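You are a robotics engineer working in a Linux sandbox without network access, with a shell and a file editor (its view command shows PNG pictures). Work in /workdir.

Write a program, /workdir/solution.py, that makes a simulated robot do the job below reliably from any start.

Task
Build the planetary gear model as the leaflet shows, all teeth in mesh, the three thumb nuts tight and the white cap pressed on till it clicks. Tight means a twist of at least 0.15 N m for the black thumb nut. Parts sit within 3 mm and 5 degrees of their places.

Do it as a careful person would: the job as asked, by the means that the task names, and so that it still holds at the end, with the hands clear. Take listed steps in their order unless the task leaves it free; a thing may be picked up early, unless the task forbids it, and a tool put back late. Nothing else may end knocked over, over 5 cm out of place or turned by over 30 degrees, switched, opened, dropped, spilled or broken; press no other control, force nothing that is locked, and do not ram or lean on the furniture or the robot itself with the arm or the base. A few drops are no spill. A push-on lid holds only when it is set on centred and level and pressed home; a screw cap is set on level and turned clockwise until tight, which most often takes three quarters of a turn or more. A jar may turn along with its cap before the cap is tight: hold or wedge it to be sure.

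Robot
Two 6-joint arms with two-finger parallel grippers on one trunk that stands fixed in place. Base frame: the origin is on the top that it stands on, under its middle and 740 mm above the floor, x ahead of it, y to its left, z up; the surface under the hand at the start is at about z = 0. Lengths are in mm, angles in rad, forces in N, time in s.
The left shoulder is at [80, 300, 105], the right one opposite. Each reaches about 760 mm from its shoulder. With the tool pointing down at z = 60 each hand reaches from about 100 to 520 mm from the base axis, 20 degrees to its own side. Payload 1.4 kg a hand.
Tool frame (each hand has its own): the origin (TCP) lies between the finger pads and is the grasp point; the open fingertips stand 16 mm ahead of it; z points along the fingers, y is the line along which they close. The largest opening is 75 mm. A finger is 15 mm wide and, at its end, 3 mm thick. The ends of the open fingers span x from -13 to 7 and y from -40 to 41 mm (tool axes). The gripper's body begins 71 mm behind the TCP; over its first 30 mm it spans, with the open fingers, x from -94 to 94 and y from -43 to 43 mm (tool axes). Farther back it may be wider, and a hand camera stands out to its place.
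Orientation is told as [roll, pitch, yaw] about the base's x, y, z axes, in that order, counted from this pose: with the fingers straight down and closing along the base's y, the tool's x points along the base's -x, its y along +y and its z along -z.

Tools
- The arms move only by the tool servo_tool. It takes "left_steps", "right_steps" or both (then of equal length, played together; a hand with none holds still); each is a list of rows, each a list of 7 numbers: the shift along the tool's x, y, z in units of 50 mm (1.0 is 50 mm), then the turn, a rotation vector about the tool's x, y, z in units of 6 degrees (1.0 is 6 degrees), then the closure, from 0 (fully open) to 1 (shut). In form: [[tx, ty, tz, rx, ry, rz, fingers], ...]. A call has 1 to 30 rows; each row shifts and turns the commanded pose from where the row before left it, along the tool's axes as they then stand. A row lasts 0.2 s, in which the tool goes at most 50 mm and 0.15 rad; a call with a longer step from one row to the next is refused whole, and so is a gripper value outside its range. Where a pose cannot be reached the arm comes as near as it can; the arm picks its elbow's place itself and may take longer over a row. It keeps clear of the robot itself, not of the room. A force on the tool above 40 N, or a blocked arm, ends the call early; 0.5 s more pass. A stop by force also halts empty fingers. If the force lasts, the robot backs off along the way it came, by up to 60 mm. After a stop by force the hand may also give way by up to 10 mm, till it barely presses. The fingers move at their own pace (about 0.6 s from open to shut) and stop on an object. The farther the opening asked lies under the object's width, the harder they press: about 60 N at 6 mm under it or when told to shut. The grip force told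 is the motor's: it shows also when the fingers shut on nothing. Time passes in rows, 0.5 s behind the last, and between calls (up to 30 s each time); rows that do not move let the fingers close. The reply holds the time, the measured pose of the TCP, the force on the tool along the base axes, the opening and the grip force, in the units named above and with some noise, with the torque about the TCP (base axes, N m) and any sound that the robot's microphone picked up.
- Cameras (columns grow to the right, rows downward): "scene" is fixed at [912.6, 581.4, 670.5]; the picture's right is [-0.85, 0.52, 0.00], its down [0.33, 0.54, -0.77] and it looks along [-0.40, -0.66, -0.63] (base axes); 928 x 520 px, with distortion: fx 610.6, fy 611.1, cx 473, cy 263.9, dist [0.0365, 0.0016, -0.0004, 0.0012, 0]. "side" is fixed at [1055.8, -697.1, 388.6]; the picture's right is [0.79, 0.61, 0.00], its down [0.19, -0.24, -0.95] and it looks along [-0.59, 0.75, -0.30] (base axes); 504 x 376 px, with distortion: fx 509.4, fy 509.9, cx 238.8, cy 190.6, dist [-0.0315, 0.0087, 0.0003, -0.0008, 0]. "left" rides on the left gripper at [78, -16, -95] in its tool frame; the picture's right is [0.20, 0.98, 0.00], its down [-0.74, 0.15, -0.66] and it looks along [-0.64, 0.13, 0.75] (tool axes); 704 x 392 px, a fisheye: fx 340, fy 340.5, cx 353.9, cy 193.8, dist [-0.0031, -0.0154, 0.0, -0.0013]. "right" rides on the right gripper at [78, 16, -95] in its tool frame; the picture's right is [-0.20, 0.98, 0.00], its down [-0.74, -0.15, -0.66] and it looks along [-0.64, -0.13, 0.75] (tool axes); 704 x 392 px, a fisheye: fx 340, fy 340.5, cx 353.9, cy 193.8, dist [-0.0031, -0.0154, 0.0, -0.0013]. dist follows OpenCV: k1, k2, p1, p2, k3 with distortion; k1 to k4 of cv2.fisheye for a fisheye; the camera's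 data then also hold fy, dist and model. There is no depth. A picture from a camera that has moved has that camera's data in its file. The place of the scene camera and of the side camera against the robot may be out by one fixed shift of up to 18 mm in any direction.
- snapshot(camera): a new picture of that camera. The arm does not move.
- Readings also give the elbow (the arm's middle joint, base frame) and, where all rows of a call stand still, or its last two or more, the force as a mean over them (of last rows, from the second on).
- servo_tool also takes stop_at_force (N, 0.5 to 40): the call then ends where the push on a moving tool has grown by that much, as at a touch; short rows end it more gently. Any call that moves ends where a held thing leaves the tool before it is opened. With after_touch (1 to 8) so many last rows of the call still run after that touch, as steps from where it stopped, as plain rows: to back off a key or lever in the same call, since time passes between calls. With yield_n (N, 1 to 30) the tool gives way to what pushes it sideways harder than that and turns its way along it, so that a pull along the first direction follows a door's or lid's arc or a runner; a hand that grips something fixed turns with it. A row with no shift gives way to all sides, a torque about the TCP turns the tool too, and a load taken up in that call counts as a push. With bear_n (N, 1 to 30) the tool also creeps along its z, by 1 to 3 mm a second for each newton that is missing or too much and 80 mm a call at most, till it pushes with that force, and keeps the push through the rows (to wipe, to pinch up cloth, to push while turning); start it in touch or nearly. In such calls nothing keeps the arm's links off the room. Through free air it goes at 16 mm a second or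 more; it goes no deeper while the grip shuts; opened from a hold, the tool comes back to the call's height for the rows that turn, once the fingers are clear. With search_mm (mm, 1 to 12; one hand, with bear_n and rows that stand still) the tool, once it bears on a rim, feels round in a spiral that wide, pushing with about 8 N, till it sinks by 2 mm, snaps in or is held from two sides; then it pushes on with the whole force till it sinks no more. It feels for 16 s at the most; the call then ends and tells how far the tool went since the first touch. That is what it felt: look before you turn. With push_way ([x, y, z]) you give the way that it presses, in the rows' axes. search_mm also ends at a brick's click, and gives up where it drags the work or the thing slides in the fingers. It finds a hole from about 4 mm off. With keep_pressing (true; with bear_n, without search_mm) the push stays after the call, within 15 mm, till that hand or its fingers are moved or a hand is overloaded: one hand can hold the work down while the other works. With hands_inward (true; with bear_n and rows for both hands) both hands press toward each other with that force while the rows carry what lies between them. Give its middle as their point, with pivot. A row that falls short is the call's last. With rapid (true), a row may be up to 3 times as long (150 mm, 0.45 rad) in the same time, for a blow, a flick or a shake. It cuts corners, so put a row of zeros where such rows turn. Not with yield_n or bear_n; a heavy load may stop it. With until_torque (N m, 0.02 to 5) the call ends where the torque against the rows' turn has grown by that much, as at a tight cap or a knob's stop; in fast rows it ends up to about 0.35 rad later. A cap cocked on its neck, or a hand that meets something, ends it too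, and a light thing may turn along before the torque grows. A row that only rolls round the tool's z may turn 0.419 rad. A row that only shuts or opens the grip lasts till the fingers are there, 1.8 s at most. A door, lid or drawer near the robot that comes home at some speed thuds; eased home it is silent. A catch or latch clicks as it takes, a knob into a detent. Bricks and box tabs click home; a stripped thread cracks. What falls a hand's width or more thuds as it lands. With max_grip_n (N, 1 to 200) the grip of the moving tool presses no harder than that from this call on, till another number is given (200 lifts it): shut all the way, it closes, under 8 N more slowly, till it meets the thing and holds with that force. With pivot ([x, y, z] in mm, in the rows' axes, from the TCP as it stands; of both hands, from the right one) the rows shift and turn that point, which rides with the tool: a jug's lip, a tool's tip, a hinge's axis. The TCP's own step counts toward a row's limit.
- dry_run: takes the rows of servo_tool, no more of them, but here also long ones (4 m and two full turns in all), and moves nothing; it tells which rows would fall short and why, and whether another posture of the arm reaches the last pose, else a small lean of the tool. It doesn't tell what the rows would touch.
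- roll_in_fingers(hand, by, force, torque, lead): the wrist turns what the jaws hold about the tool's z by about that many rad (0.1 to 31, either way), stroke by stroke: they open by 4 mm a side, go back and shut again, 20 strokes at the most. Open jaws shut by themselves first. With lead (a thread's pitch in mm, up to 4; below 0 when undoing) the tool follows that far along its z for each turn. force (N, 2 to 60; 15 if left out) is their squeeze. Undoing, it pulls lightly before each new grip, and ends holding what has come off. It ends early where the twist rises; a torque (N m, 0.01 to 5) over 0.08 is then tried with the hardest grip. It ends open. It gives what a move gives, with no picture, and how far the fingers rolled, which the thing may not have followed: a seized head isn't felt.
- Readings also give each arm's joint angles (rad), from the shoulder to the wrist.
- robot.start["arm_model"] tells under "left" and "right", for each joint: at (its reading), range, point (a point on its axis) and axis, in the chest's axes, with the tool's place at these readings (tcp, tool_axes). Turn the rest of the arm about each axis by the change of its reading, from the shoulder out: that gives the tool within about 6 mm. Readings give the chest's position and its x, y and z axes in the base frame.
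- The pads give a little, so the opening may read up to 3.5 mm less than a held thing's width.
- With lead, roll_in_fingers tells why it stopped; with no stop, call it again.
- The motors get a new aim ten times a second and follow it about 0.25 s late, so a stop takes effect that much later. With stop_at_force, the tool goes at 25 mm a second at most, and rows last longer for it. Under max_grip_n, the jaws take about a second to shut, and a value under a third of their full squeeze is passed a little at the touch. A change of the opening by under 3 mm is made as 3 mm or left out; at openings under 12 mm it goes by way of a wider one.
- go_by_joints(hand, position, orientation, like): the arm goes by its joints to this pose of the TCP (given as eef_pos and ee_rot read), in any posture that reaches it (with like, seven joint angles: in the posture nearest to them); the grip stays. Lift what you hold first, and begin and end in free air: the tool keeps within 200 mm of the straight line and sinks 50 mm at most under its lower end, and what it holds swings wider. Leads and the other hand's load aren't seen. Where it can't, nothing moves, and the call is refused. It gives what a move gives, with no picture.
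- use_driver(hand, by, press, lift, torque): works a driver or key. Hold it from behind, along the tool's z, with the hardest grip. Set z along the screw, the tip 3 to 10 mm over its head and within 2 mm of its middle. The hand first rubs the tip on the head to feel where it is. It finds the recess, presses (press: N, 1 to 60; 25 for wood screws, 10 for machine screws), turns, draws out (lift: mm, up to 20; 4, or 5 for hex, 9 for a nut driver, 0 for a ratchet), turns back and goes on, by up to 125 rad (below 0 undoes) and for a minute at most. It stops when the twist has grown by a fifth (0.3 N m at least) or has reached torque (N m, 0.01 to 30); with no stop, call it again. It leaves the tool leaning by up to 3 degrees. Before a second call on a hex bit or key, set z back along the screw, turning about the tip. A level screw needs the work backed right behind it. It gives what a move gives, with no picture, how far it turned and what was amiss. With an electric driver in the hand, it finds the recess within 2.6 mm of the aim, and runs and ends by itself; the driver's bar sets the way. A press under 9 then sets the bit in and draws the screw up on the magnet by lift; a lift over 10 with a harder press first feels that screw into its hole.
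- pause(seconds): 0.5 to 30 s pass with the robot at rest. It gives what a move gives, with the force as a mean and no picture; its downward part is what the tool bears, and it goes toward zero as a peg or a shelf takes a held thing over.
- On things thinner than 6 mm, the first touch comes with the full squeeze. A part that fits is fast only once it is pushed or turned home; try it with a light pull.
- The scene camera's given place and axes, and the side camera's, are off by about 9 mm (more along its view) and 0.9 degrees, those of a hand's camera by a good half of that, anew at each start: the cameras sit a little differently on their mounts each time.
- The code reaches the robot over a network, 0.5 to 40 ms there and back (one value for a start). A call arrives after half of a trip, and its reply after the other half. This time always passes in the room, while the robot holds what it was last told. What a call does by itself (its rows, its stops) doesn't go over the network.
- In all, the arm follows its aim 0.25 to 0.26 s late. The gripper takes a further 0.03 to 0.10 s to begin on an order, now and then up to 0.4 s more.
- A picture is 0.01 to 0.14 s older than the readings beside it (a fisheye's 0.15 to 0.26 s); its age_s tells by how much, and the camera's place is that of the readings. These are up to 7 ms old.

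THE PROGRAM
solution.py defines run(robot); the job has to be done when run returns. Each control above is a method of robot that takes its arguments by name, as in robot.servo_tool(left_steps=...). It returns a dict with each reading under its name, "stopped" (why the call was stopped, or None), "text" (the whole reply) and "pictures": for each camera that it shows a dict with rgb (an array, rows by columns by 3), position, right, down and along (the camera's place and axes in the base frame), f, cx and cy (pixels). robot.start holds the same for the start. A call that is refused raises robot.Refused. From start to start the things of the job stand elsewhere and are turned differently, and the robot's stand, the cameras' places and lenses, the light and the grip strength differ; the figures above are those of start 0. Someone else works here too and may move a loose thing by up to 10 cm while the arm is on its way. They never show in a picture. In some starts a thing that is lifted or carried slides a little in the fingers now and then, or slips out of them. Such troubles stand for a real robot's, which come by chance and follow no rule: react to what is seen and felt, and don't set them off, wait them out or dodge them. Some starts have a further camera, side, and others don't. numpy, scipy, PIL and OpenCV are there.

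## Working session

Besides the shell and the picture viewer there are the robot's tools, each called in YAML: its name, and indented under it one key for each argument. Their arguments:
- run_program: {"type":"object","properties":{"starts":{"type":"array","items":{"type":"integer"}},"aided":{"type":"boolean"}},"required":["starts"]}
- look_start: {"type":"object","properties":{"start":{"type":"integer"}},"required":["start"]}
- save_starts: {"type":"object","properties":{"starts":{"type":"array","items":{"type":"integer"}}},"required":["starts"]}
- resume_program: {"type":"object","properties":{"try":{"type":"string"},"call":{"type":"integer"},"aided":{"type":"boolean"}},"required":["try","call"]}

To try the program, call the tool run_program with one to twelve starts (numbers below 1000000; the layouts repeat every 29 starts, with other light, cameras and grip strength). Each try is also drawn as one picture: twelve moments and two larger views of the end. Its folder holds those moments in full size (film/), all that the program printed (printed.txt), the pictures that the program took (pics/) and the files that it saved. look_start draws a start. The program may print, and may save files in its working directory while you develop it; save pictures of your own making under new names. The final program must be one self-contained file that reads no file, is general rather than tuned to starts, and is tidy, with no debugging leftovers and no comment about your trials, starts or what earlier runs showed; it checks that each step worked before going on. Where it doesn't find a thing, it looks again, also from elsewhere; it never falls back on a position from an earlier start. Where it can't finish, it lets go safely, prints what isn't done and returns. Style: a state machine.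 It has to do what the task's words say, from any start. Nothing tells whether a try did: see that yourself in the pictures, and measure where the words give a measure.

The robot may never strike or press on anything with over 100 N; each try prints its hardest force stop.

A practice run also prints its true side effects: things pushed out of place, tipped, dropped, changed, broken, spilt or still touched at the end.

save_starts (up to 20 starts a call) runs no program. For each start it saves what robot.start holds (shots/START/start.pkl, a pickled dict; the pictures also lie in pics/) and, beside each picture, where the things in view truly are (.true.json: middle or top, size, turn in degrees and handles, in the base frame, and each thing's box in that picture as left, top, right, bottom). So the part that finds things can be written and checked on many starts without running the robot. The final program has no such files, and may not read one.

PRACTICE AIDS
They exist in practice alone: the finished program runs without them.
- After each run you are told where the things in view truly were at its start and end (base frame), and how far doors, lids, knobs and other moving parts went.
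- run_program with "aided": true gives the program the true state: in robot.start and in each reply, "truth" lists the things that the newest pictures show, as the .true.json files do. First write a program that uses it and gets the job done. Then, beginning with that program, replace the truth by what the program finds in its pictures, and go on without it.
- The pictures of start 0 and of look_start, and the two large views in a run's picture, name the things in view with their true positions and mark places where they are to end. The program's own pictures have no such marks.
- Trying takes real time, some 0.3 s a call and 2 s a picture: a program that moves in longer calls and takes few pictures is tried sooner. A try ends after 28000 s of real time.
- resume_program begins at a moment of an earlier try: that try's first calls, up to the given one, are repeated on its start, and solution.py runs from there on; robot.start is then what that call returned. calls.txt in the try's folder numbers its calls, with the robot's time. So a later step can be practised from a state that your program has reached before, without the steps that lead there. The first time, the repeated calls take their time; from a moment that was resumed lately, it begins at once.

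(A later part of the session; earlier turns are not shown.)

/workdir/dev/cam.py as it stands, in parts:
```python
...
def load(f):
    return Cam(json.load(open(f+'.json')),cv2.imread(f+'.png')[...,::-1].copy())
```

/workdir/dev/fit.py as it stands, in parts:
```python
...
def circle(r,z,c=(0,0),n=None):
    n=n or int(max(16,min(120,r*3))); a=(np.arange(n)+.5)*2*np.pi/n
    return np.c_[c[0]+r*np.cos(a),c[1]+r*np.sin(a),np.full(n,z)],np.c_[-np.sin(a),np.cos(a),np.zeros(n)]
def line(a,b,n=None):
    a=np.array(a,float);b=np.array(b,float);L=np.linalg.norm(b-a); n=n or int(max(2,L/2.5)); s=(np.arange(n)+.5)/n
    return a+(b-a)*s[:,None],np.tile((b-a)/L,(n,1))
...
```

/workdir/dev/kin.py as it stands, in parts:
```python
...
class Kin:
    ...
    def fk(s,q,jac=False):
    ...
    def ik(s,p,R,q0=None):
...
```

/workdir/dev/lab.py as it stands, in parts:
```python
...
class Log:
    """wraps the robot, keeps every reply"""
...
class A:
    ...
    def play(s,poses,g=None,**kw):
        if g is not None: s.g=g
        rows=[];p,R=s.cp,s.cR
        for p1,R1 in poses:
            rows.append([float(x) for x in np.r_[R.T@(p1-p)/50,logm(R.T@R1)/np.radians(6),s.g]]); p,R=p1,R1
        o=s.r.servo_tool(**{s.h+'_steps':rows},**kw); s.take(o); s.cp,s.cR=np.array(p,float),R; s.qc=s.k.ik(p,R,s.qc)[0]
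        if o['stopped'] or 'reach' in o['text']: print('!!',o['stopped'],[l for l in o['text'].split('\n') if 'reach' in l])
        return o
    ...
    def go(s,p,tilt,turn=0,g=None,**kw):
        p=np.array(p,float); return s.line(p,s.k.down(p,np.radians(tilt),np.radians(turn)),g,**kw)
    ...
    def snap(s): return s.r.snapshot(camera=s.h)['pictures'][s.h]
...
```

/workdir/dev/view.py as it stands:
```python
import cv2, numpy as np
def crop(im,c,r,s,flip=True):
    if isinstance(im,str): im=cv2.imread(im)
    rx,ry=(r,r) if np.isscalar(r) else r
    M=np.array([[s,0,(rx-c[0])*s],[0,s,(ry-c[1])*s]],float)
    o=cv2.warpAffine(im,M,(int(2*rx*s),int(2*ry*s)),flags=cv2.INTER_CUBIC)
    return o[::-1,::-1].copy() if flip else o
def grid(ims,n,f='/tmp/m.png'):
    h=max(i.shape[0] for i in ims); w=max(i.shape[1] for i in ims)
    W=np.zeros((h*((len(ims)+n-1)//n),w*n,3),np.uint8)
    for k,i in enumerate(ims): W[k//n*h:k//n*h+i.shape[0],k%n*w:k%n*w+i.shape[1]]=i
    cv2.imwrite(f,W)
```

```bash
cd /workdir/dev; python -c "
import pickle
D,c=pickle.load(open('ba.pkl','rb')); print({k:round(v,2) for k,v in D.items()})
for i,x in enumerate(c): print(i,x.name.split('/')[-1],x.p.round(),end='; ')
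"; ls ../runs/005_start0/pics | head -70 | tr '\n' ' '
```

```text
{'zp': np.float64(18.38), 'hp': np.float64(85.06), 'rs': np.float64(5.78), 'zs': np.float64(39.08), 'rt': np.float64(2.36), 'zt': np.float64(58.0), 'zm': np.float64(34.87), 'rc': np.float64(7.99), 'zc': np.float64(19.24), 'bx0': np.float64(320.11), 'bx1': np.float64(595.64), 'by0': np.float64(-408.93), 'by1': np.float64(366.16), 'rb': np.float64(14.4), 'rb1': np.float64(14.39), 'rb2': np.float64(5.36), 'rb3': np.float64(5.36), 'zb': np.float64(16.98), 'rp': np.float64(19.0), 'rph': np.float64(6.02), 'zpl': np.float64(25.94), 'rr': np.float64(78.09), 'zr': np.float64(27.98), 'rw': np.float64(27.09), 'rw1': np.float64(20.6), 'rw2': np.float64(12.09), 'zw': np.float64(19.96), 'rn': np.float64(2.66), 'cx': np.float64(404.63), 'cr': np.float64(9.0), 'cr1': np.float64(2.92), 'zca': np.float64(23.26), 'sr': np.float64(18.93), 'sz': np.float64(26.03), 'sr1': np.float64(8.57), 'sr2': np.float64(4.22), 'sc': np.float64(76.0), 'rsc': np.float64(3.0)}
0 000_left.png [314. 270. 211.]; 1 000_right.png [ 316. -275.  208.]; 2 002_right.png [ 339. -293.  147.]; 3 004_right.png [ 348. -296.  140.]; 4 013_right.png [ 347. -296.  140.]; 5 017_right.png [ 348. -295.  140.]; 6 020_right.png [ 347. -291.  140.]; 7 024_right.png [ 345. -291.  153.]; 8 027_right.png [ 347. -291.  139.]; 9 030_right.png [ 351. -291.  142.]; 10 034_right.png [ 341. -292.  134.]; 11 037_right.png [ 349. -291.  131.]; 12 041_right.png [ 340. -292.  136.]; 13 044_right.png [ 341. -290.  135.]; 14 047_right.png [ 342. -293.  136.]; 15 051_right.png [ 343. -295.  136.]; 16 054_right.png [ 342. -292.  136.]; 17 058_right.png [ 385. -332.  143.]; 18 061_right.png [ 422. -336.  173.]; 19 064_right.png [ 304. -269.  164.]; 20 068_right.png [ 272. -335.  162.];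 21 071_right.png [ 328. -285.  182.]; 22 075_right.png [ 368. -311.  131.]; 23 078_right.png [ 310. -292.  164.]; 24 081_right.png [ 358. -296.  169.]; 25 085_right.png [ 312. -263.  183.]; 26 088_right.png [ 329. -298.  130.]; 27 092_right.png [ 378. -281.  192.]; 28 095_right.png [ 358. -277.  126.]; 29 098_right.png [ 335. -291.  167.]; 30 102_right.png [ 376. -291.  145.]; 31 105_right.png [ 425. -321.  108.]; 32 109_right.png [ 417. -359.  162.]; 33 114_left.png [334. 216. 180.]; 34 117_left.png [339. 256. 159.]; 35 120_left.png [316. 234. 204.]; 36 124_left.png [312. 275. 194.]; 37 127_left.png [345. 248. 202.]; 38 131_left.png [319. 279. 177.]; 39 134_left.png [362. 257. 219.]; 40 137_left.png [267. 233. 165.]; 41 141_left.png [359. 256. 160.]; 42 144_left.png [342. 291. 165.]; 43 148_left.png [316. 248. 175.]; 44 151_left.png [336. 335. 195.]; 45 155_left.png [384. 314. 193.]; 46 158_left.png [408. 259. 169.]; 47 161_left.png [310. 264. 202.]; 48 165_left.png [332. 296. 208.]; 49 169_right.png [ 315. -282.  194.]; 50 173_left.png [308. 275. 211.]; 51 169_right.png [354. -62. 162.]; 52 172_right.png [348. -67. 137.]; 53 176_right.png [ 337. -180.  130.]; 54 180_right.png [ 440. -228.  106.]; 55 188_left.png [279. 161. 167.]; 56 192_left.png [351. 152. 137.]; 57 199_left.png [287. 256. 119.]; 000_left.json 000_left.png 000_right.json 000_right.png 000_scene.json 000_scene.png 000_side.json 000_side.png 002_right.json 002_right.png 004_right.json 004_right.png 013_right.json 013_right.png 017_right.json 017_right.png 020_right.json 020_right.png 024_right.json 024_right.png 027_right.json 027_right.png 030_right.json 030_right.png 034_right.json 034_right.png 037_right.json 037_right.png 041_right.json 041_right.png 044_right.json 044_right.png 047_right.json 047_right.png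 051_right.json 051_right.png 054_right.json 054_right.png 058_right.json 058_right.png 061_right.json 061_right.png 064_right.json 064_right.png 068_right.json 068_right.png 071_right.json 071_right.png 075_right.json 075_right.png 078_right.json 078_right.png 081_right.json 081_right.png 085_right.json 085_right.png 088_right.json 088_right.png 092_right.json 092_right.png 095_right.json 095_right.png 098_right.json 098_right.png 102_right.json 102_right.png 105_right.json 105_right.png 109_right.json 109_right.png 
```

```bash
cd /workdir/dev; python -c "
from view import *
import glob
fs=['../runs/004_start0/pics/172_right.png','../runs/005_start0/pics/105_right.png','../runs/005_start0/pics/158_left.png','../runs/005_start0/pics/141_left.png']
import os
print(sorted(os.listdir('../runs/004_start0/pics')))
fs=[f for f in fs if os.path.exists(f)]
grid([cv2.imread(f)[::-1,::-1] for f in fs],2)
"
```

```text
['000_left.json', '000_left.png', '000_right.json', '000_right.png', '000_scene.json', '000_scene.png', '000_side.json', '000_side.png', '002_right.json', '002_right.png', '004_right.json', '004_right.png', '169_right.json', '169_right.png', '172_right.json', '172_right.png', '174_right.json', '174_right.png', '176_right.json', '176_right.png', '178_right.json', '178_right.png', '180_right.json', '180_right.png', '183_right.json', '183_right.png', '186_left.json', '186_left.png', '188_left.json', '188_left.png', '190_left.json', '190_left.png', '192_left.json', '192_left.png', '195_left.json', '195_left.png', '197_left.json', '197_left.png', '199_left.json', '199_left.png', '201_left.json', '201_left.png', '203_left.json', '203_left.png', '206_left.json', '206_left.png', '207_scene.json', '207_scene.png', '208_side.json', '208_side.png']
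```

View /tmp/m.png

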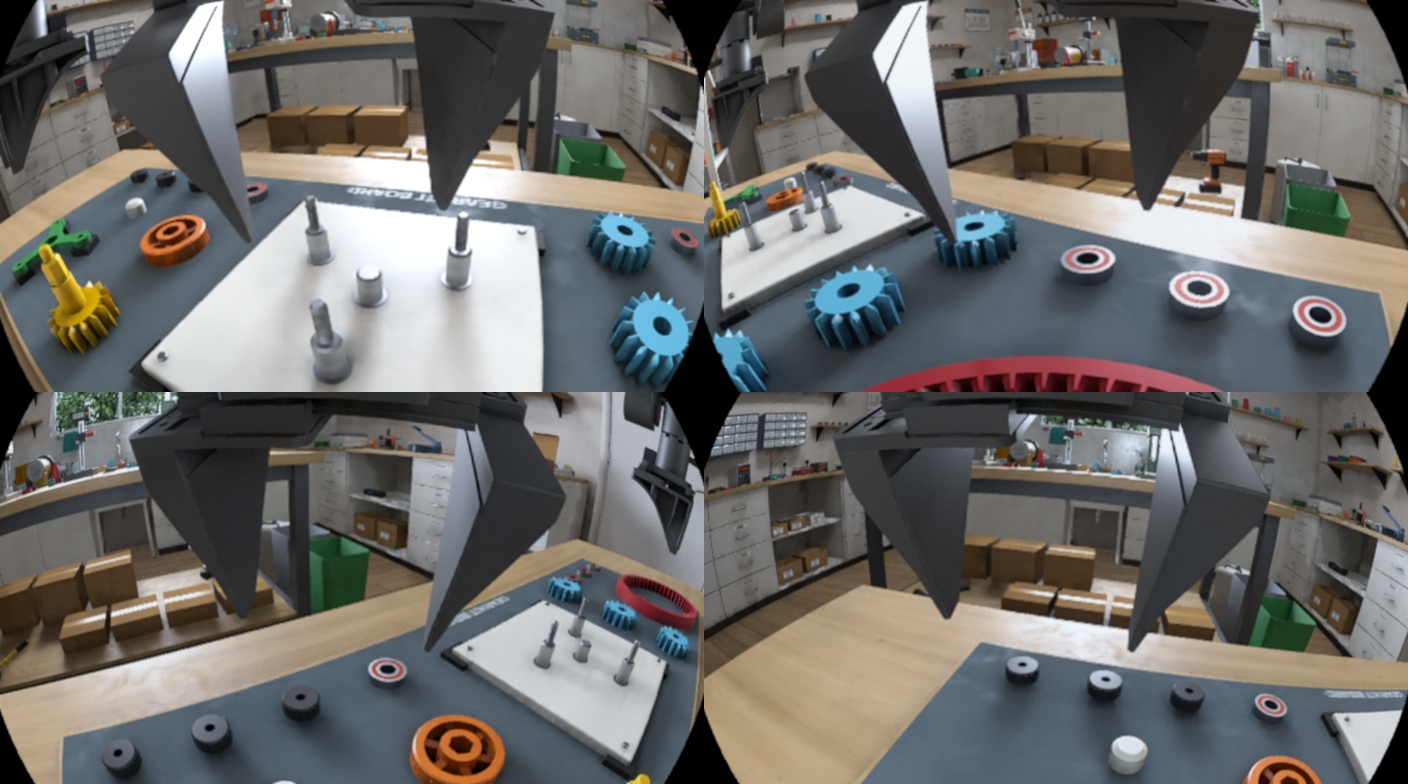

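```bash
cd /workdir; cat runs/006_start0/printed.txt | head -50
```

```text
E repeat descent
25 [-6.8  5.  10.6] [-2.7  5.  11. ] [  5.6 -16.5 -15.3  27.8 -13.4   1.7]
25 [-5.1  4.8 11.9] [-1.3  4.7 12.6] [  5.  -17.6 -18.6  25.3 -13.2   2. ]
25 [-7.   4.9  8.2] [-2.6  4.7  8.6] [  5.  -14.1 -10.1  22.3 -13.6   1.1]
8 [-1.9  4.6 12.4] [-0.2  4.6 12.1] [  4.8 -13.3 -23.6  25.  -13.3   1.8]
8 [-2.5  4.3 10.7] [-0.8  4.4 11.1] [  4.4 -13.  -20.7  24.7 -12.7   3.4]
8 [-2.4  4.2 11.2] [-0.7  4.6 11.3] [  4.8  -9.8 -27.1  30.  -13.    2.8]
2.5 [-1.1  4.2 11.7] [-0.7  4.2 11.3] [  4.7  -9.9 -27.1  30.  -10.6   3.6]
2.5 [-2.8  3.8  8.7] [-1.8  3.6  8.6] [  3.4 -12.5 -12.4  21.  -11.5   1.5]
2.5 [-2.7  3.6  9. ] [-2.4  3.8  8.3] [  3.8 -10.7 -15.   25.7 -11.3   1.9]
B stairs
1 -11/-11 -9/-10 -10/-10 -10/-10 -10/-10 -12/-11 -12/-12 -12/-14 -14/-14 -14/-16 -16/-16 -17/-17 -28/-29 -32/-34 -37/-38 -37/-39
2 -8/-7 -5/-4 -9/-7 11/10 11/12 14/16 15/16 29/30 27/28 30/28 44/42 43/44 44/46 58/61 61/57 60/61
3 17/17 17/18 17/17 18/19 19/19 18/18 18/17 20/20 20/19 23/26 28/28 42/42 45/46 52/56 56/56 55/57
C pulses
1 1 -6.4,4.8 -5.3,5.0 -5.4,2.0 -5.3,1.3 -5.7,-1.2 -5.6,-3.1 -5.6,-4.3 -5.6,-5.2 -5.6,-5.7 -5.5,-6.9 -5.4,-6.9 -4.9,-8.3
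1 -1 -5.0,-8.1 -4.8,-8.0 -4.8,-7.9 -4.7,-7.8 -4.7,-8.0 -4.7,-7.9 -4.3,-6.3 -3.9,-4.0 -3.7,-3.9 -3.4,-3.7 -3.0,-3.5 -3.1,-2.9
2 1 -3.0,-2.9 -2.9,-3.1 -2.8,-3.0 -2.8,-3.0 -2.9,-3.0 -2.9,-3.1 -2.8,-3.1 -5.3,-5.7 -7.0,-8.2 -7.1,-8.1 -6.9,-8.0 -7.5,-8.6
2 -1 -6.7,-7.7 -5.3,-6.2 -3.1,-3.7 -2.6,-2.9 -2.0,-2.2 -1.7,-1.4 -1.7,-1.4 -1.4,-1.1 2.2,3.3 2.3,3.3 2.7,3.7 2.3,3.4
3 1 2.2,3.1 1.0,1.7 0.9,1.7 1.0,1.7 1.0,1.7 0.9,1.7 0.9,1.7 0.6,1.2 -0.2,0.7 -0.9,0.0 -0.9,0.1 -3.0,-0.5
3 -1 -2.7,-0.5 -2.5,-0.5 -1.8,-0.4 -1.5,-0.3 -0.1,-0.1 0.6,-0.1 1.1,0.2 1.2,0.3 2.3,0.2 3.4,0.6 3.4,0.6 4.2,0.0
D iterate
1 [-10.4   3.    1.1] [ 0.6  1.6 -0.6] [-0. -0.  0. -0. -0. -0.] [  2.9 -18.2  22.   24.1  -5.6  16.2]
1 [0.  2.1 3. ] [ 0.2 -0.1  0. ] [ -2.9  18.5 -22.  -24.6   5.1 -16.4] [ 3.4 -2.  -8.3  8.3 -1.8  3.4]
1 [2.2 0.8 3.2] [ 0.1 -0.7  0.3] [ -6.3  20.7 -14.1 -32.8   6.8 -19.8] [ 0.8 -3.1 -5.6 -3.3 -3.4 -3.7]
1 [2.9 0.2 2.1] [ 0.  -0.7  0.3] [ -7.1  24.   -9.2 -29.   10.3 -16.1] [ 0.2  0.4 -6.9 -5.4 -1.6 -4.3]
1 [ 2.8 -0.1  0.7] [ 0.  -0.6  0.2] [ -7.3  23.9  -2.7 -23.4  12.  -11.9] [-0.3  2.1 -4.7 -7.4 -1.1 -2.9]
1 [ 2.9 -0.1 -0.8] [ 0.  -0.3  0.2] [ -7.   21.9   1.9 -16.   13.1  -9. ] [ -0.3   8.6 -10.6  -3.   -1.1  -2.9]
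1 [ 2.3 -0.2 -1.5] [-0.1 -0.3  0.1] [ -6.7  13.3  12.6 -13.1  14.2  -6.1] [ 0.2  5.5 -2.5 -7.9  1.1 -2.4]
1 [ 1.8 -0.5 -1.9] [-0.2 -0.2  0.1] [-7.   7.7 15.2 -5.3 13.1 -3.7] [ 0.3  4.1  1.2 -9.3  3.1 -2.4]
1 [ 1.7 -0.6 -1.9] [-0.1 -0.2  0.1] [-7.3  3.5 14.2  4.   9.9 -1.5] [-0.7  3.6  2.1 -9.6  0.8 -3.2]
1 [ 1.6 -0.5 -1.9] [-0.1 -0.2  0.1] [-6.6 -0.1 12.3 13.5  9.   1.7] [ -0.4   3.1   2.9 -10.    1.2  -2.1]
0.5 [-9.8  3.7  3. ] [ 0.4  1.5 -0.8] [-0. -0.  0. -0. -0. -0.] [  5.9 -17.3  13.3  30.1   0.   20.9]
0.5 [-5.1  2.8  4.5] [ 0.2  0.7 -0.1] [ -2.9   8.8  -6.7 -15.1  -0.3 -10.4] [  5.  -10.4  -2.2  24.7  -0.3   7.8]
0.5 [-2.  2.  3.] [-0.   0.3  0.1] [ -5.4  14.3  -5.9 -27.4  -0.2 -14.3] [ 4.2 -3.5 -6.8 15.4  0.8  2.3]
0.5 [-0.3  1.   2.9] [ 0.  -0.1  0.2] [ -7.5  16.2  -2.8 -35.   -0.7 -15.4] [ 2.  -3.5 -5.3  6.9 -0.6 -1.7]
0.5 [1.1 1.1 3.1] [ 0.  -0.4  0.2] [ -8.4  18.1  -0.5 -38.2  -0.3 -14.5] [ 2.2 -2.5 -6.9  2.5 -0.6 -1.5]
0.5 [ 2.1 -0.7  2.8] [-0.1 -0.6  0.1] [ -9.5  19.6   2.5 -39.3   0.  -13.8] [-0.8 -2.4 -5.2 -3.3  1.1 -2.5]
0.5 [ 3.6 -0.9  3. ] [-0.1 -1.1  0.1] [ -9.1  20.9   4.8 -37.4  -0.5 -12.5] [ -1.3  -4.6  -1.  -13.4   0.9  -2.9]
0.5 [ 4.1 -0.8  3. ] [ 0.  -1.2 -0. ] [ -8.5  23.4   5.  -30.6  -0.9 -11.1] [ -1.7  -4.5  -0.8 -15.7  -0.5  -1.4]
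0.5 [ 4.1 -0.8  0.7] [ 0.  -0.9 -0. ] [ -7.6  25.8   5.2 -22.7  -0.5 -10.5] [ -1.7   1.4  -2.4 -14.9  -0.5  -1.4]
0.5 [ 3.8 -1.1  0. ] [ 0.  -0.8 -0. ] [ -6.8  25.1   6.5 -15.4  -0.2  -9.8] [ -2.3   2.2  -1.4 -14.8  -0.8  -2. ]
F dither
Traceback (most recent call last):
  File "solution.py", line 36, in run
    n=12; R.play([R.k.fk(q0+amp*(2.2 if per==1 else 1.6)*(1-.6*i/n)*(-1)**i) for i in range(n) for _ in range(per)]+[R.k.fk(q0)]); print(per,R.p-P,qq())
```

```bash
cd /workdir; cat > solution.py <<'E'
import sys; sys.path.insert(0,'/workdir/dev')
from lab import *
BAND=np.array([.008,.028,.023,.025,.016,.014])
def run(robot):
    r=Log(robot); R=A(r,'right'); np.set_printoptions(precision=1,suppress=True,linewidth=200)
    rng=np.random.default_rng(0); D=[]
    def q(): return R.k.ik(R.p,R.R,R.q)[0]
    for t in range(14):
        P=np.array([520,-300,95.])+rng.uniform(-25,25,3); R.go(P,rng.uniform(20,28),rng.uniform(-20,5)); qs=R.qc.copy()
        for it in range(12):
            q0=q(); e=qs-q0; s=np.sign(e)
            a=s*(BAND*rng.uniform(.9,2.2,6))+e*rng.uniform(0,1.5); a=np.clip(a,-.07,.07)*(rng.random(6)<.7)
            R.play([R.k.fk(qs+a),R.k.fk(qs)],rapid=True); D.append((it,e,a,q()-q0))
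        print((qs-q())*1000)
    pickle.dump(D,open('D.pkl','wb'))
E
```

```text
(no output)
```

run_program:
  starts: [0,5,11]

```text
start 0: the program ran to its end; ended at 172 s after 182 calls; force stops 0; side effects: none; picture: runs/008_start0/film.png
truly, at the start (base frame, mm): sealed bearing middle [555.0, 125.0, 13.0], turned 90.0 degrees; sealed bearing middle [555.0, -240.0, 13.0], turned 90.0 degrees; sealed bearing middle [555.0, -300.0, 13.0], turned 90.0 degrees; sealed bearing middle [555.0, -360.0, 13.0], turned 90.0 degrees; sun gear middle [375.0, 135.0, 39.0], turned 90.0 degrees; planet gear middle [370.0, -170.0, 18.0], turned 90.0 degrees; planet gear middle [455.0, -170.0, 18.0], turned 90.0 degrees; planet gear middle [540.0, -170.0, 18.0], turned 90.0 degrees; ring gear middle [415.0, -312.0, 19.0], turned 90.0 degrees; planet carrier middle [394.0, 275.0, 20.0], turned 90.0 degrees; hand wheel middle [470.0, 140.0, 16.0], turned 90.0 degrees; black thumb nut middle [555.0, 195.0, 16.0], turned 90.0 degrees; black thumb nut middle [555.0, 255.0, 16.0], turned 90.0 degrees; black thumb nut middle [555.0, 315.0, 16.0], turned 90.0 degrees; shaft cap middle [495.0, 235.0, 16.0], turned 90.0 degrees; gear model base middle [460.0, -20.0, 34.0], turned 90.0 degrees
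truly, at the end (base frame, mm): sealed bearing middle [555.0, 125.0, 13.0], turned 90.0 degrees; sealed bearing middle [555.0, -240.0, 13.0], turned 90.0 degrees; sealed bearing middle [555.0, -300.0, 13.0], turned 90.0 degrees; sealed bearing middle [555.0, -360.0, 13.0], turned 90.0 degrees; sun gear middle [375.0, 135.0, 39.0], turned 90.0 degrees; planet gear middle [370.0, -170.0, 18.0], turned 90.0 degrees; planet gear middle [455.0, -170.0, 18.0], turned 90.0 degrees; planet gear middle [540.0, -170.0, 18.0], turned 90.0 degrees; ring gear middle [415.0, -312.0, 19.0], turned 90.0 degrees; planet carrier middle [394.0, 275.0, 20.0], turned 90.0 degrees; hand wheel middle [470.0, 140.0, 16.0], turned 90.0 degrees; black thumb nut middle [555.0, 195.0, 16.0], turned 90.0 degrees; black thumb nut middle [555.0, 255.0, 16.0], turned 90.0 degrees; black thumb nut middle [555.0, 315.0, 16.0], turned 90.0 degrees; shaft cap middle [495.0, 235.0, 16.0], turned 90.0 degrees; gear model base middle [460.0, -20.0, 34.0], turned 90.0 degrees
[  0.4   0.5  -2.8 -11.    0.6   2. ]
[-1.9  4.  -5.9 -1.8 -1.1 -0. ]
[-0.9  0.5  3.1  4.   0.7 -2.4]
[  1.4   5.7 -13.6  -0.3  -0.5  -0.6]
[-0.8 -4.7  0.4  1.1  0.8  0.2]
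[-0.  -4.4  1.7 -3.9  2.3  4. ]
[-0.2  2.9 -1.7 -0.6 -0.8  2.4]
[ 3.1  3.3  9.4 12.1  1.4 -0.5]
[ -0.2 -14.9  13.2  -8.8  -1.6  -3.8]
[-0.9 -0.   0.9 -2.7  2.4 -1. ]
[ -0.8   0.3 -12.7   4.9   2.3  -1.9]
[ -2.5  -8.7 -17.7   5.7   1.2   3.9]
[ 0.   1.4 -2.9 -6.6  0.4 -0.1]
[-0.7 -1.8 -2.3  3.4  0.3  0.2]

start 5: the program ran to its end; ended at 171 s after 182 calls; force stops 0; side effects: none; picture: runs/008_start5/film.png
truly, at the start (base frame, mm): sealed bearing middle [555.0, 125.0, 13.0], turned 90.0 degrees; sealed bearing middle [555.0, -240.0, 13.0], turned 90.0 degrees; sealed bearing middle [555.0, -300.0, 13.0], turned 90.0 degrees; sealed bearing middle [555.0, -360.0, 13.0], turned 90.0 degrees; sun gear middle [375.0, 135.0, 39.0], turned 90.0 degrees; planet gear middle [370.0, -170.0, 18.0], turned 90.0 degrees; planet gear middle [455.0, -170.0, 18.0], turned 90.0 degrees; planet gear middle [540.0, -170.0, 18.0], turned 90.0 degrees; ring gear middle [415.0, -312.0, 19.0], turned 90.0 degrees; planet carrier middle [394.0, 275.0, 20.0], turned 90.0 degrees; hand wheel middle [470.0, 140.0, 16.0], turned 90.0 degrees; black thumb nut middle [555.0, 195.0, 16.0], turned 90.0 degrees; black thumb nut middle [555.0, 255.0, 16.0], turned 90.0 degrees; black thumb nut middle [555.0, 315.0, 16.0], turned 90.0 degrees; shaft cap middle [495.0, 235.0, 16.0], turned 90.0 degrees; gear model base middle [460.0, -20.0, 34.0], turned 90.0 degrees
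truly, at the end (base frame, mm): sealed bearing middle [555.0, 125.0, 13.0], turned 90.0 degrees; sealed bearing middle [555.0, -240.0, 13.0], turned 90.0 degrees; sealed bearing middle [555.0, -300.0, 13.0], turned 90.0 degrees; sealed bearing middle [555.0, -360.0, 13.0], turned 90.0 degrees; sun gear middle [375.0, 135.0, 39.0], turned 90.0 degrees; planet gear middle [370.0, -170.0, 18.0], turned 90.0 degrees; planet gear middle [455.0, -170.0, 18.0], turned 90.0 degrees; planet gear middle [540.0, -170.0, 18.0], turned 90.0 degrees; ring gear middle [415.0, -312.0, 19.0], turned 90.0 degrees; planet carrier middle [394.0, 275.0, 20.0], turned 90.0 degrees; hand wheel middle [470.0, 140.0, 16.0], turned 90.0 degrees; black thumb nut middle [555.0, 195.0, 16.0], turned 90.0 degrees; black thumb nut middle [555.0, 255.0, 16.0], turned 90.0 degrees; black thumb nut middle [555.0, 315.0, 16.0], turned 90.0 degrees; shaft cap middle [495.0, 235.0, 16.0], turned 90.0 degrees; gear model base middle [460.0, -20.0, 34.0], turned 90.0 degrees
[ 2.4 -2.7 11.3 -0.9  2.9  2.3]
[ 0.9 -2.1  5.1  4.1  1.4  0.4]
[ 0.   1.6 13.5  1.8  0.2  5.4]
[-1.3 -3.1  0.6 -2.5  0.8 -0.5]
[-0.4  6.1  5.3  6.8 -0.1 -2. ]
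[-0.3 -1.1  0.9 -2.5 -0.4 -5.8]
[-0.  -3.5 -4.7 -1.2 -0.1 -1.9]
[ -1.7 -10.    2.3   1.5   2.5   0.4]
[ -0.4   0.6 -12.   -2.1  -1.1   3.8]
[-0.7 -2.4  3.8 -1.4  1.7 -1. ]
[-1.  -3.9  9.3 -1.2 -0.3  0.9]
[-1.8  2.5  5.6 -7.9 -0.8  4.5]
[ -0.2  -2.9  12.4 -26.5  -0.1  -0.1]
[-1.2 -9.3 10.4 -2.3 -1.7  0. ]

start 11: the program ran to its end; ended at 169 s after 182 calls; force stops 0; side effects: none; picture: runs/008_start11/film.png
truly, at the start (base frame, mm): sealed bearing middle [555.0, 125.0, 13.0], turned 90.0 degrees; sealed bearing middle [555.0, -240.0, 13.0], turned 90.0 degrees; sealed bearing middle [555.0, -300.0, 13.0], turned 90.0 degrees; sealed bearing middle [555.0, -360.0, 13.0], turned 90.0 degrees; sun gear middle [375.0, 135.0, 39.0], turned 90.0 degrees; planet gear middle [370.0, -170.0, 18.0], turned 90.0 degrees; planet gear middle [455.0, -170.0, 18.0], turned 90.0 degrees; planet gear middle [540.0, -170.0, 18.0], turned 90.0 degrees; ring gear middle [415.0, -312.0, 19.0], turned 90.0 degrees; planet carrier middle [394.0, 275.0, 20.0], turned 90.0 degrees; hand wheel middle [470.0, 140.0, 16.0], turned 90.0 degrees; black thumb nut middle [555.0, 195.0, 16.0], turned 90.0 degrees; black thumb nut middle [555.0, 255.0, 16.0], turned 90.0 degrees; black thumb nut middle [555.0, 315.0, 16.0], turned 90.0 degrees; shaft cap middle [495.0, 235.0, 16.0], turned 90.0 degrees; gear model base middle [460.0, -20.0, 34.0], turned 90.0 degrees
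truly, at the end (base frame, mm): sealed bearing middle [555.0, 125.0, 13.0], turned 90.0 degrees; sealed bearing middle [555.0, -240.0, 13.0], turned 90.0 degrees; sealed bearing middle [555.0, -300.0, 13.0], turned 90.0 degrees; sealed bearing middle [555.0, -360.0, 13.0], turned 90.0 degrees; sun gear middle [375.0, 135.0, 39.0], turned 90.0 degrees; planet gear middle [370.0, -170.0, 18.0], turned 90.0 degrees; planet gear middle [455.0, -170.0, 18.0], turned 90.0 degrees; planet gear middle [540.0, -170.0, 18.0], turned 90.0 degrees; ring gear middle [415.0, -312.0, 19.0], turned 90.0 degrees; planet carrier middle [394.0, 275.0, 20.0], turned 90.0 degrees; hand wheel middle [470.0, 140.0, 16.0], turned 90.0 degrees; black thumb nut middle [555.0, 195.0, 16.0], turned 90.0 degrees; black thumb nut middle [555.0, 255.0, 16.0], turned 90.0 degrees; black thumb nut middle [555.0, 315.0, 16.0], turned 90.0 degrees; shaft cap middle [495.0, 235.0, 16.0], turned 90.0 degrees; gear model base middle [460.0, -20.0, 34.0], turned 90.0 degrees
[-0.8 -1.9 -1.2  3.7  2.7  2. ]
[-0.1 -0.3  9.5  0.1  1.9  0.5]
[ 0.7 -1.7 17.7 -7.3  1.1 -0.6]
[-1.8 -6.9  2.3 -4.2 -3.5 -0.6]
[ -1.5   0.8 -11.3  -2.1  -0.7   0.8]
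[-1.  -0.8  4.8 -6.8 -0.7 -2.1]
[ 0.7  3.4 -4.5 -3.3 -0.9  1.4]
[  1.9  -6.8  -1.  -12.5  -0.3   1.4]
[ 2.5 -6.2  4.9 -0.9 -1.6 -0.3]
[ -0.7 -11.7   2.1   4.9   0.4  -0.9]
[-1.  -3.7 -6.2 -3.4  4.4  0.5]
[-0.3 -7.1  6.4 -5.1 -0.4 -1.7]
[ 0.9 -5.  -1.7 10.5 -0.5 -0.7]
[-1.1 -7.2  0.3  0.6 -1.2  2. ]
```

```bash
cd /workdir/dev; cat > pl.py <<'E'
import pickle,numpy as np
try:
    import matplotlib; matplotlib.use('Agg'); import matplotlib.pyplot as plt
except Exception as e: print(e); raise SystemExit
E
python pl.py; cat > plot.py <<'E'
import cv2,numpy as np
def panel(series,xr,yr,w=460,h=300,title='',line=False,gx=None,gy=None):
    im=np.full((h,w,3),255,'u1'); f=lambda x,y:(int((x-xr[0])/(xr[1]-xr[0])*(w-1)),int((1-(y-yr[0])/(yr[1]-yr[0]))*(h-1)))
    def ticks(r,g):
        g=g or 10**np.floor(np.log10((r[1]-r[0])/3)); return np.arange(np.ceil(r[0]/g)*g,r[1],g)
    for x in ticks(xr,gx): cv2.line(im,f(x,yr[0]),f(x,yr[1]),(220,)*3); cv2.putText(im,'%g'%round(x,4),(f(x,0)[0],h-2),0,.3,(0,0,0))
    for y in ticks(yr,gy): cv2.line(im,f(xr[0],y),f(xr[1],y),(220,)*3); cv2.putText(im,'%g'%round(y,4),(0,f(0,y)[1]),0,.3,(0,0,0))
    C=[(200,0,0),(0,0,220),(0,150,0),(0,150,200),(180,0,180),(0,0,0),(150,150,0)]
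    for i,(X,Y) in enumerate(series):
        P=[f(x,y) for x,y in zip(X,Y)]
        for p in P: cv2.circle(im,p,2,C[i%7],-1)
        if line: cv2.polylines(im,[np.array(P)],False,C[i%7])
    cv2.putText(im,title,(30,14),0,.5,(0,0,0)); cv2.rectangle(im,(0,0),(w-1,h-1),(0,0,0)); return im
E
python - <<'E'
from plot import *; from view import grid; import pickle
ims=[]
for j in range(6):
    S=[]
    for s in(0,5,11):
        D=pickle.load(open(f'../runs/008_start{s}/D.pkl','rb')); D=[d for d in D if d[0]>0]
        S.append(([1e3*(d[2][j]+d[1][j]) for d in D],[1e3*d[3][j] for d in D]))
    ims.append(panel(S,(-90,90),(-30,30),title=str(j)))
grid(ims,3)
E
```

```text
No module named 'matplotlib'
```

View /tmp/m.png

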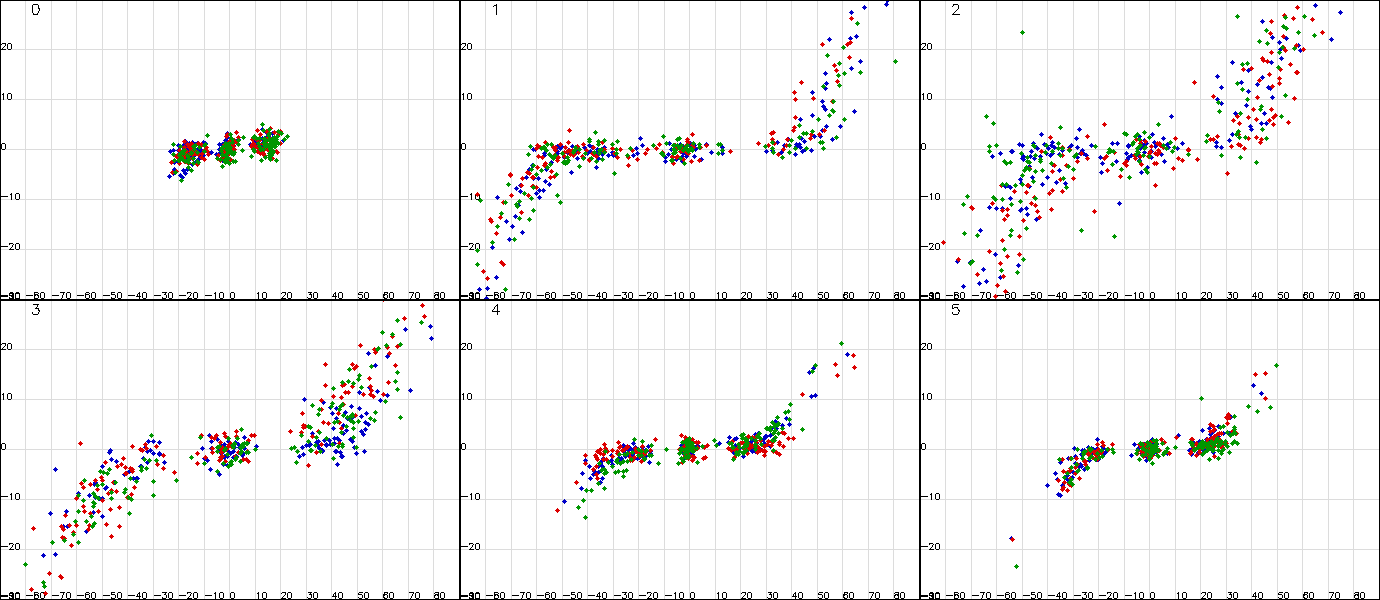

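```bash
cd /workdir; cat > solution.py <<'E'
import sys; sys.path.insert(0,'/workdir/dev')
from lab import *
def run(robot):
    r=Log(robot)
    for h,s in(('right',-1),('left',1)):
        a=A(r,h); a.go((330,s*400,120),-10); a.go((230,s*450,45),-15)
        for g in(0,.33,.62,1):
            a.line(a.cp,a.cR,g=g,extra=4); a.snap(); print(a.w,end=' ')
E
```

```text
(no output)
```

run_program:
  starts: [0,1,2,3]

```text
start 0: the program ran to its end; ended at 20 s after 20 calls; force stops 0; side effects: none; picture: runs/009_start0/film.png
truly, at the start (base frame, mm): sealed bearing middle [555.0, 125.0, 13.0], turned 90.0 degrees; sealed bearing middle [555.0, -240.0, 13.0], turned 90.0 degrees; sealed bearing middle [555.0, -300.0, 13.0], turned 90.0 degrees; sealed bearing middle [555.0, -360.0, 13.0], turned 90.0 degrees; sun gear middle [375.0, 135.0, 39.0], turned 90.0 degrees; planet gear middle [370.0, -170.0, 18.0], turned 90.0 degrees; planet gear middle [455.0, -170.0, 18.0], turned 90.0 degrees; planet gear middle [540.0, -170.0, 18.0], turned 90.0 degrees; ring gear middle [415.0, -312.0, 19.0], turned 90.0 degrees; planet carrier middle [394.0, 275.0, 20.0], turned 90.0 degrees; hand wheel middle [470.0, 140.0, 16.0], turned 90.0 degrees; black thumb nut middle [555.0, 195.0, 16.0], turned 90.0 degrees; black thumb nut middle [555.0, 255.0, 16.0], turned 90.0 degrees; black thumb nut middle [555.0, 315.0, 16.0], turned 90.0 degrees; shaft cap middle [495.0, 235.0, 16.0], turned 90.0 degrees; gear model base middle [460.0, -20.0, 34.0], turned 90.0 degrees
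truly, at the end (base frame, mm): sealed bearing middle [555.0, 125.0, 13.0], turned 90.0 degrees; sealed bearing middle [555.0, -240.0, 13.0], turned 90.0 degrees; sealed bearing middle [555.0, -300.0, 13.0], turned 90.0 degrees; sealed bearing middle [555.0, -360.0, 13.0], turned 90.0 degrees; sun gear middle [375.0, 135.0, 39.0], turned 90.0 degrees; planet gear middle [370.0, -170.0, 18.0], turned 90.0 degrees; planet gear middle [455.0, -170.0, 18.0], turned 90.0 degrees; planet gear middle [540.0, -170.0, 18.0], turned 90.0 degrees; ring gear middle [415.0, -312.0, 19.0], turned 90.0 degrees; planet carrier middle [394.0, 275.0, 20.0], turned 90.0 degrees; hand wheel middle [470.0, 140.0, 16.0], turned 90.0 degrees; black thumb nut middle [555.0, 195.0, 16.0], turned 90.0 degrees; black thumb nut middle [555.0, 255.0, 16.0], turned 90.0 degrees; black thumb nut middle [555.0, 315.0, 16.0], turned 90.0 degrees; shaft cap middle [495.0, 235.0, 16.0], turned 90.0 degrees; fire extinguisher middle [121.0, 741.0, -180.0], turned 90.0 degrees
75.0 50.0 29.0 0.0 75.0 50.0 29.0 0.0

start 1: the program ran to its end; ended at 20 s after 20 calls; force stops 0; side effects: none; picture: runs/009_start1/film.png
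truly, at the start (base frame, mm): sealed bearing middle [555.0, 125.0, 13.0], turned 90.0 degrees; sealed bearing middle [555.0, -240.0, 13.0], turned 90.0 degrees; sealed bearing middle [555.0, -300.0, 13.0], turned 90.0 degrees; sealed bearing middle [555.0, -360.0, 13.0], turned 90.0 degrees; sun gear middle [375.0, 135.0, 39.0], turned 90.0 degrees; planet gear middle [370.0, -170.0, 18.0], turned 90.0 degrees; planet gear middle [455.0, -170.0, 18.0], turned 90.0 degrees; planet gear middle [540.0, -170.0, 18.0], turned 90.0 degrees; ring gear middle [415.0, -312.0, 19.0], turned 90.0 degrees; planet carrier middle [394.0, 275.0, 20.0], turned 90.0 degrees; hand wheel middle [470.0, 140.0, 16.0], turned 90.0 degrees; black thumb nut middle [555.0, 195.0, 16.0], turned 90.0 degrees; black thumb nut middle [555.0, 255.0, 16.0], turned 90.0 degrees; black thumb nut middle [555.0, 315.0, 16.0], turned 90.0 degrees; shaft cap middle [495.0, 235.0, 16.0], turned 90.0 degrees; gear model base middle [460.0, -20.0, 34.0], turned 90.0 degrees
truly, at the end (base frame, mm): sealed bearing middle [555.0, 125.0, 13.0], turned 90.0 degrees; sealed bearing middle [555.0, -240.0, 13.0], turned 90.0 degrees; sealed bearing middle [555.0, -300.0, 13.0], turned 90.0 degrees; sealed bearing middle [555.0, -360.0, 13.0], turned 90.0 degrees; sun gear middle [375.0, 135.0, 39.0], turned 90.0 degrees; planet gear middle [370.0, -170.0, 18.0], turned 90.0 degrees; planet gear middle [455.0, -170.0, 18.0], turned 90.0 degrees; planet gear middle [540.0, -170.0, 18.0], turned 90.0 degrees; ring gear middle [415.0, -312.0, 19.0], turned 90.0 degrees; planet carrier middle [394.0, 275.0, 20.0], turned 90.0 degrees; hand wheel middle [470.0, 140.0, 16.0], turned 90.0 degrees; black thumb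 nut middle [555.0, 195.0, 16.0], turned 90.0 degrees; black thumb nut middle [555.0, 255.0, 16.0], turned 90.0 degrees; black thumb nut middle [555.0, 315.0, 16.0], turned 90.0 degrees; shaft cap middle [495.0, 235.0, 16.0], turned 90.0 degrees; order tray middle [385.0, -505.0, -284.0], turned 90.0 degrees
75.0 50.0 29.0 0.0 75.0 50.0 29.0 0.0

start 2: the program ran to its end; ended at 20 s after 20 calls; force stops 0; side effects: none; picture: runs/009_start2/film.png
truly, at the start (base frame, mm): sealed bearing middle [555.0, 125.0, 13.0], turned 90.0 degrees; sealed bearing middle [555.0, -240.0, 13.0], turned 90.0 degrees; sealed bearing middle [555.0, -300.0, 13.0], turned 90.0 degrees; sealed bearing middle [555.0, -360.0, 13.0], turned 90.0 degrees; sun gear middle [375.0, 135.0, 39.0], turned 90.0 degrees; planet gear middle [370.0, -170.0, 18.0], turned 90.0 degrees; planet gear middle [455.0, -170.0, 18.0], turned 90.0 degrees; planet gear middle [540.0, -170.0, 18.0], turned 90.0 degrees; ring gear middle [415.0, -312.0, 19.0], turned 90.0 degrees; planet carrier middle [394.0, 275.0, 20.0], turned 90.0 degrees; hand wheel middle [470.0, 140.0, 16.0], turned 90.0 degrees; black thumb nut middle [555.0, 195.0, 16.0], turned 90.0 degrees; black thumb nut middle [555.0, 255.0, 16.0], turned 90.0 degrees; black thumb nut middle [555.0, 315.0, 16.0], turned 90.0 degrees; shaft cap middle [495.0, 235.0, 16.0], turned 90.0 degrees; gear model base middle [460.0, -20.0, 34.0], turned 90.0 degrees
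truly, at the end (base frame, mm): sealed bearing middle [555.0, 125.0, 13.0], turned 90.0 degrees; sealed bearing middle [555.0, -240.0, 13.0], turned 90.0 degrees; sealed bearing middle [555.0, -300.0, 13.0], turned 90.0 degrees; sealed bearing middle [555.0, -360.0, 13.0], turned 90.0 degrees; sun gear middle [375.0, 135.0, 39.0], turned 90.0 degrees; planet gear middle [370.0, -170.0, 18.0], turned 90.0 degrees; planet gear middle [455.0, -170.0, 18.0], turned 90.0 degrees; planet gear middle [540.0, -170.0, 18.0], turned 90.0 degrees; ring gear middle [415.0, -312.0, 19.0], turned 90.0 degrees; planet carrier middle [394.0, 275.0, 20.0], turned 90.0 degrees; hand wheel middle [470.0, 140.0, 16.0], turned 90.0 degrees; black thumb nut middle [555.0, 195.0, 16.0], turned 90.0 degrees; black thumb nut middle [555.0, 255.0, 16.0], turned 90.0 degrees; black thumb nut middle [555.0, 315.0, 16.0], turned 90.0 degrees; shaft cap middle [495.0, 235.0, 16.0], turned 90.0 degrees; fire extinguisher middle [121.0, 741.0, -180.0], turned 90.0 degrees
74.9 50.2 28.9 0.0 74.9 50.2 28.9 0.0

start 3: the program ran to its end; ended at 20 s after 20 calls; force stops 0; side effects: none; picture: runs/009_start3/film.png
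truly, at the start (base frame, mm): sealed bearing middle [555.0, 125.0, 13.0], turned 90.0 degrees; sealed bearing middle [555.0, -240.0, 13.0], turned 90.0 degrees; sealed bearing middle [555.0, -300.0, 13.0], turned 90.0 degrees; sealed bearing middle [555.0, -360.0, 13.0], turned 90.0 degrees; sun gear middle [375.0, 135.0, 39.0], turned 90.0 degrees; planet gear middle [370.0, -170.0, 18.0], turned 90.0 degrees; planet gear middle [455.0, -170.0, 18.0], turned 90.0 degrees; planet gear middle [540.0, -170.0, 18.0], turned 90.0 degrees; ring gear middle [415.0, -312.0, 19.0], turned 90.0 degrees; planet carrier middle [394.0, 275.0, 20.0], turned 90.0 degrees; hand wheel middle [470.0, 140.0, 16.0], turned 90.0 degrees; black thumb nut middle [555.0, 195.0, 16.0], turned 90.0 degrees; black thumb nut middle [555.0, 255.0, 16.0], turned 90.0 degrees; black thumb nut middle [555.0, 315.0, 16.0], turned 90.0 degrees; shaft cap middle [495.0, 235.0, 16.0], turned 90.0 degrees; gear model base middle [460.0, -20.0, 34.0], turned 90.0 degrees
truly, at the end (base frame, mm): sealed bearing middle [555.0, 125.0, 13.0], turned 90.0 degrees; sealed bearing middle [555.0, -240.0, 13.0], turned 90.0 degrees; sealed bearing middle [555.0, -300.0, 13.0], turned 90.0 degrees; sealed bearing middle [555.0, -360.0, 13.0], turned 90.0 degrees; sun gear middle [375.0, 135.0, 39.0], turned 90.0 degrees; planet gear middle [370.0, -170.0, 18.0], turned 90.0 degrees; planet gear middle [455.0, -170.0, 18.0], turned 90.0 degrees; planet gear middle [540.0, -170.0, 18.0], turned 90.0 degrees; ring gear middle [415.0, -312.0, 19.0], turned 90.0 degrees; planet carrier middle [394.0, 275.0, 20.0], turned 90.0 degrees; hand wheel middle [470.0, 140.0, 16.0], turned 90.0 degrees; black thumb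 nut middle [555.0, 195.0, 16.0], turned 90.0 degrees; black thumb nut middle [555.0, 255.0, 16.0], turned 90.0 degrees; black thumb nut middle [555.0, 315.0, 16.0], turned 90.0 degrees; shaft cap middle [495.0, 235.0, 16.0], turned 90.0 degrees; label feeder middle [384.0, 465.0, -252.0], turned 90.0 degrees
75.0 50.0 29.0 0.0 75.0 50.0 29.0 0.0
```

```bash
cd /workdir/dev; python -c "
from view import *
import glob
fs=sorted(glob.glob('../runs/009_start0/pics/0[0-9][1-9]_right.png')+glob.glob('../runs/009_start0/pics/0[1-9]0_right.png')); print(fs)
grid([cv2.imread(f) for f in fs],2)
"
```

```text
['../runs/009_start0/pics/004_right.png', '../runs/009_start0/pics/007_right.png', '../runs/009_start0/pics/009_right.png', '../runs/009_start0/pics/011_right.png']
```

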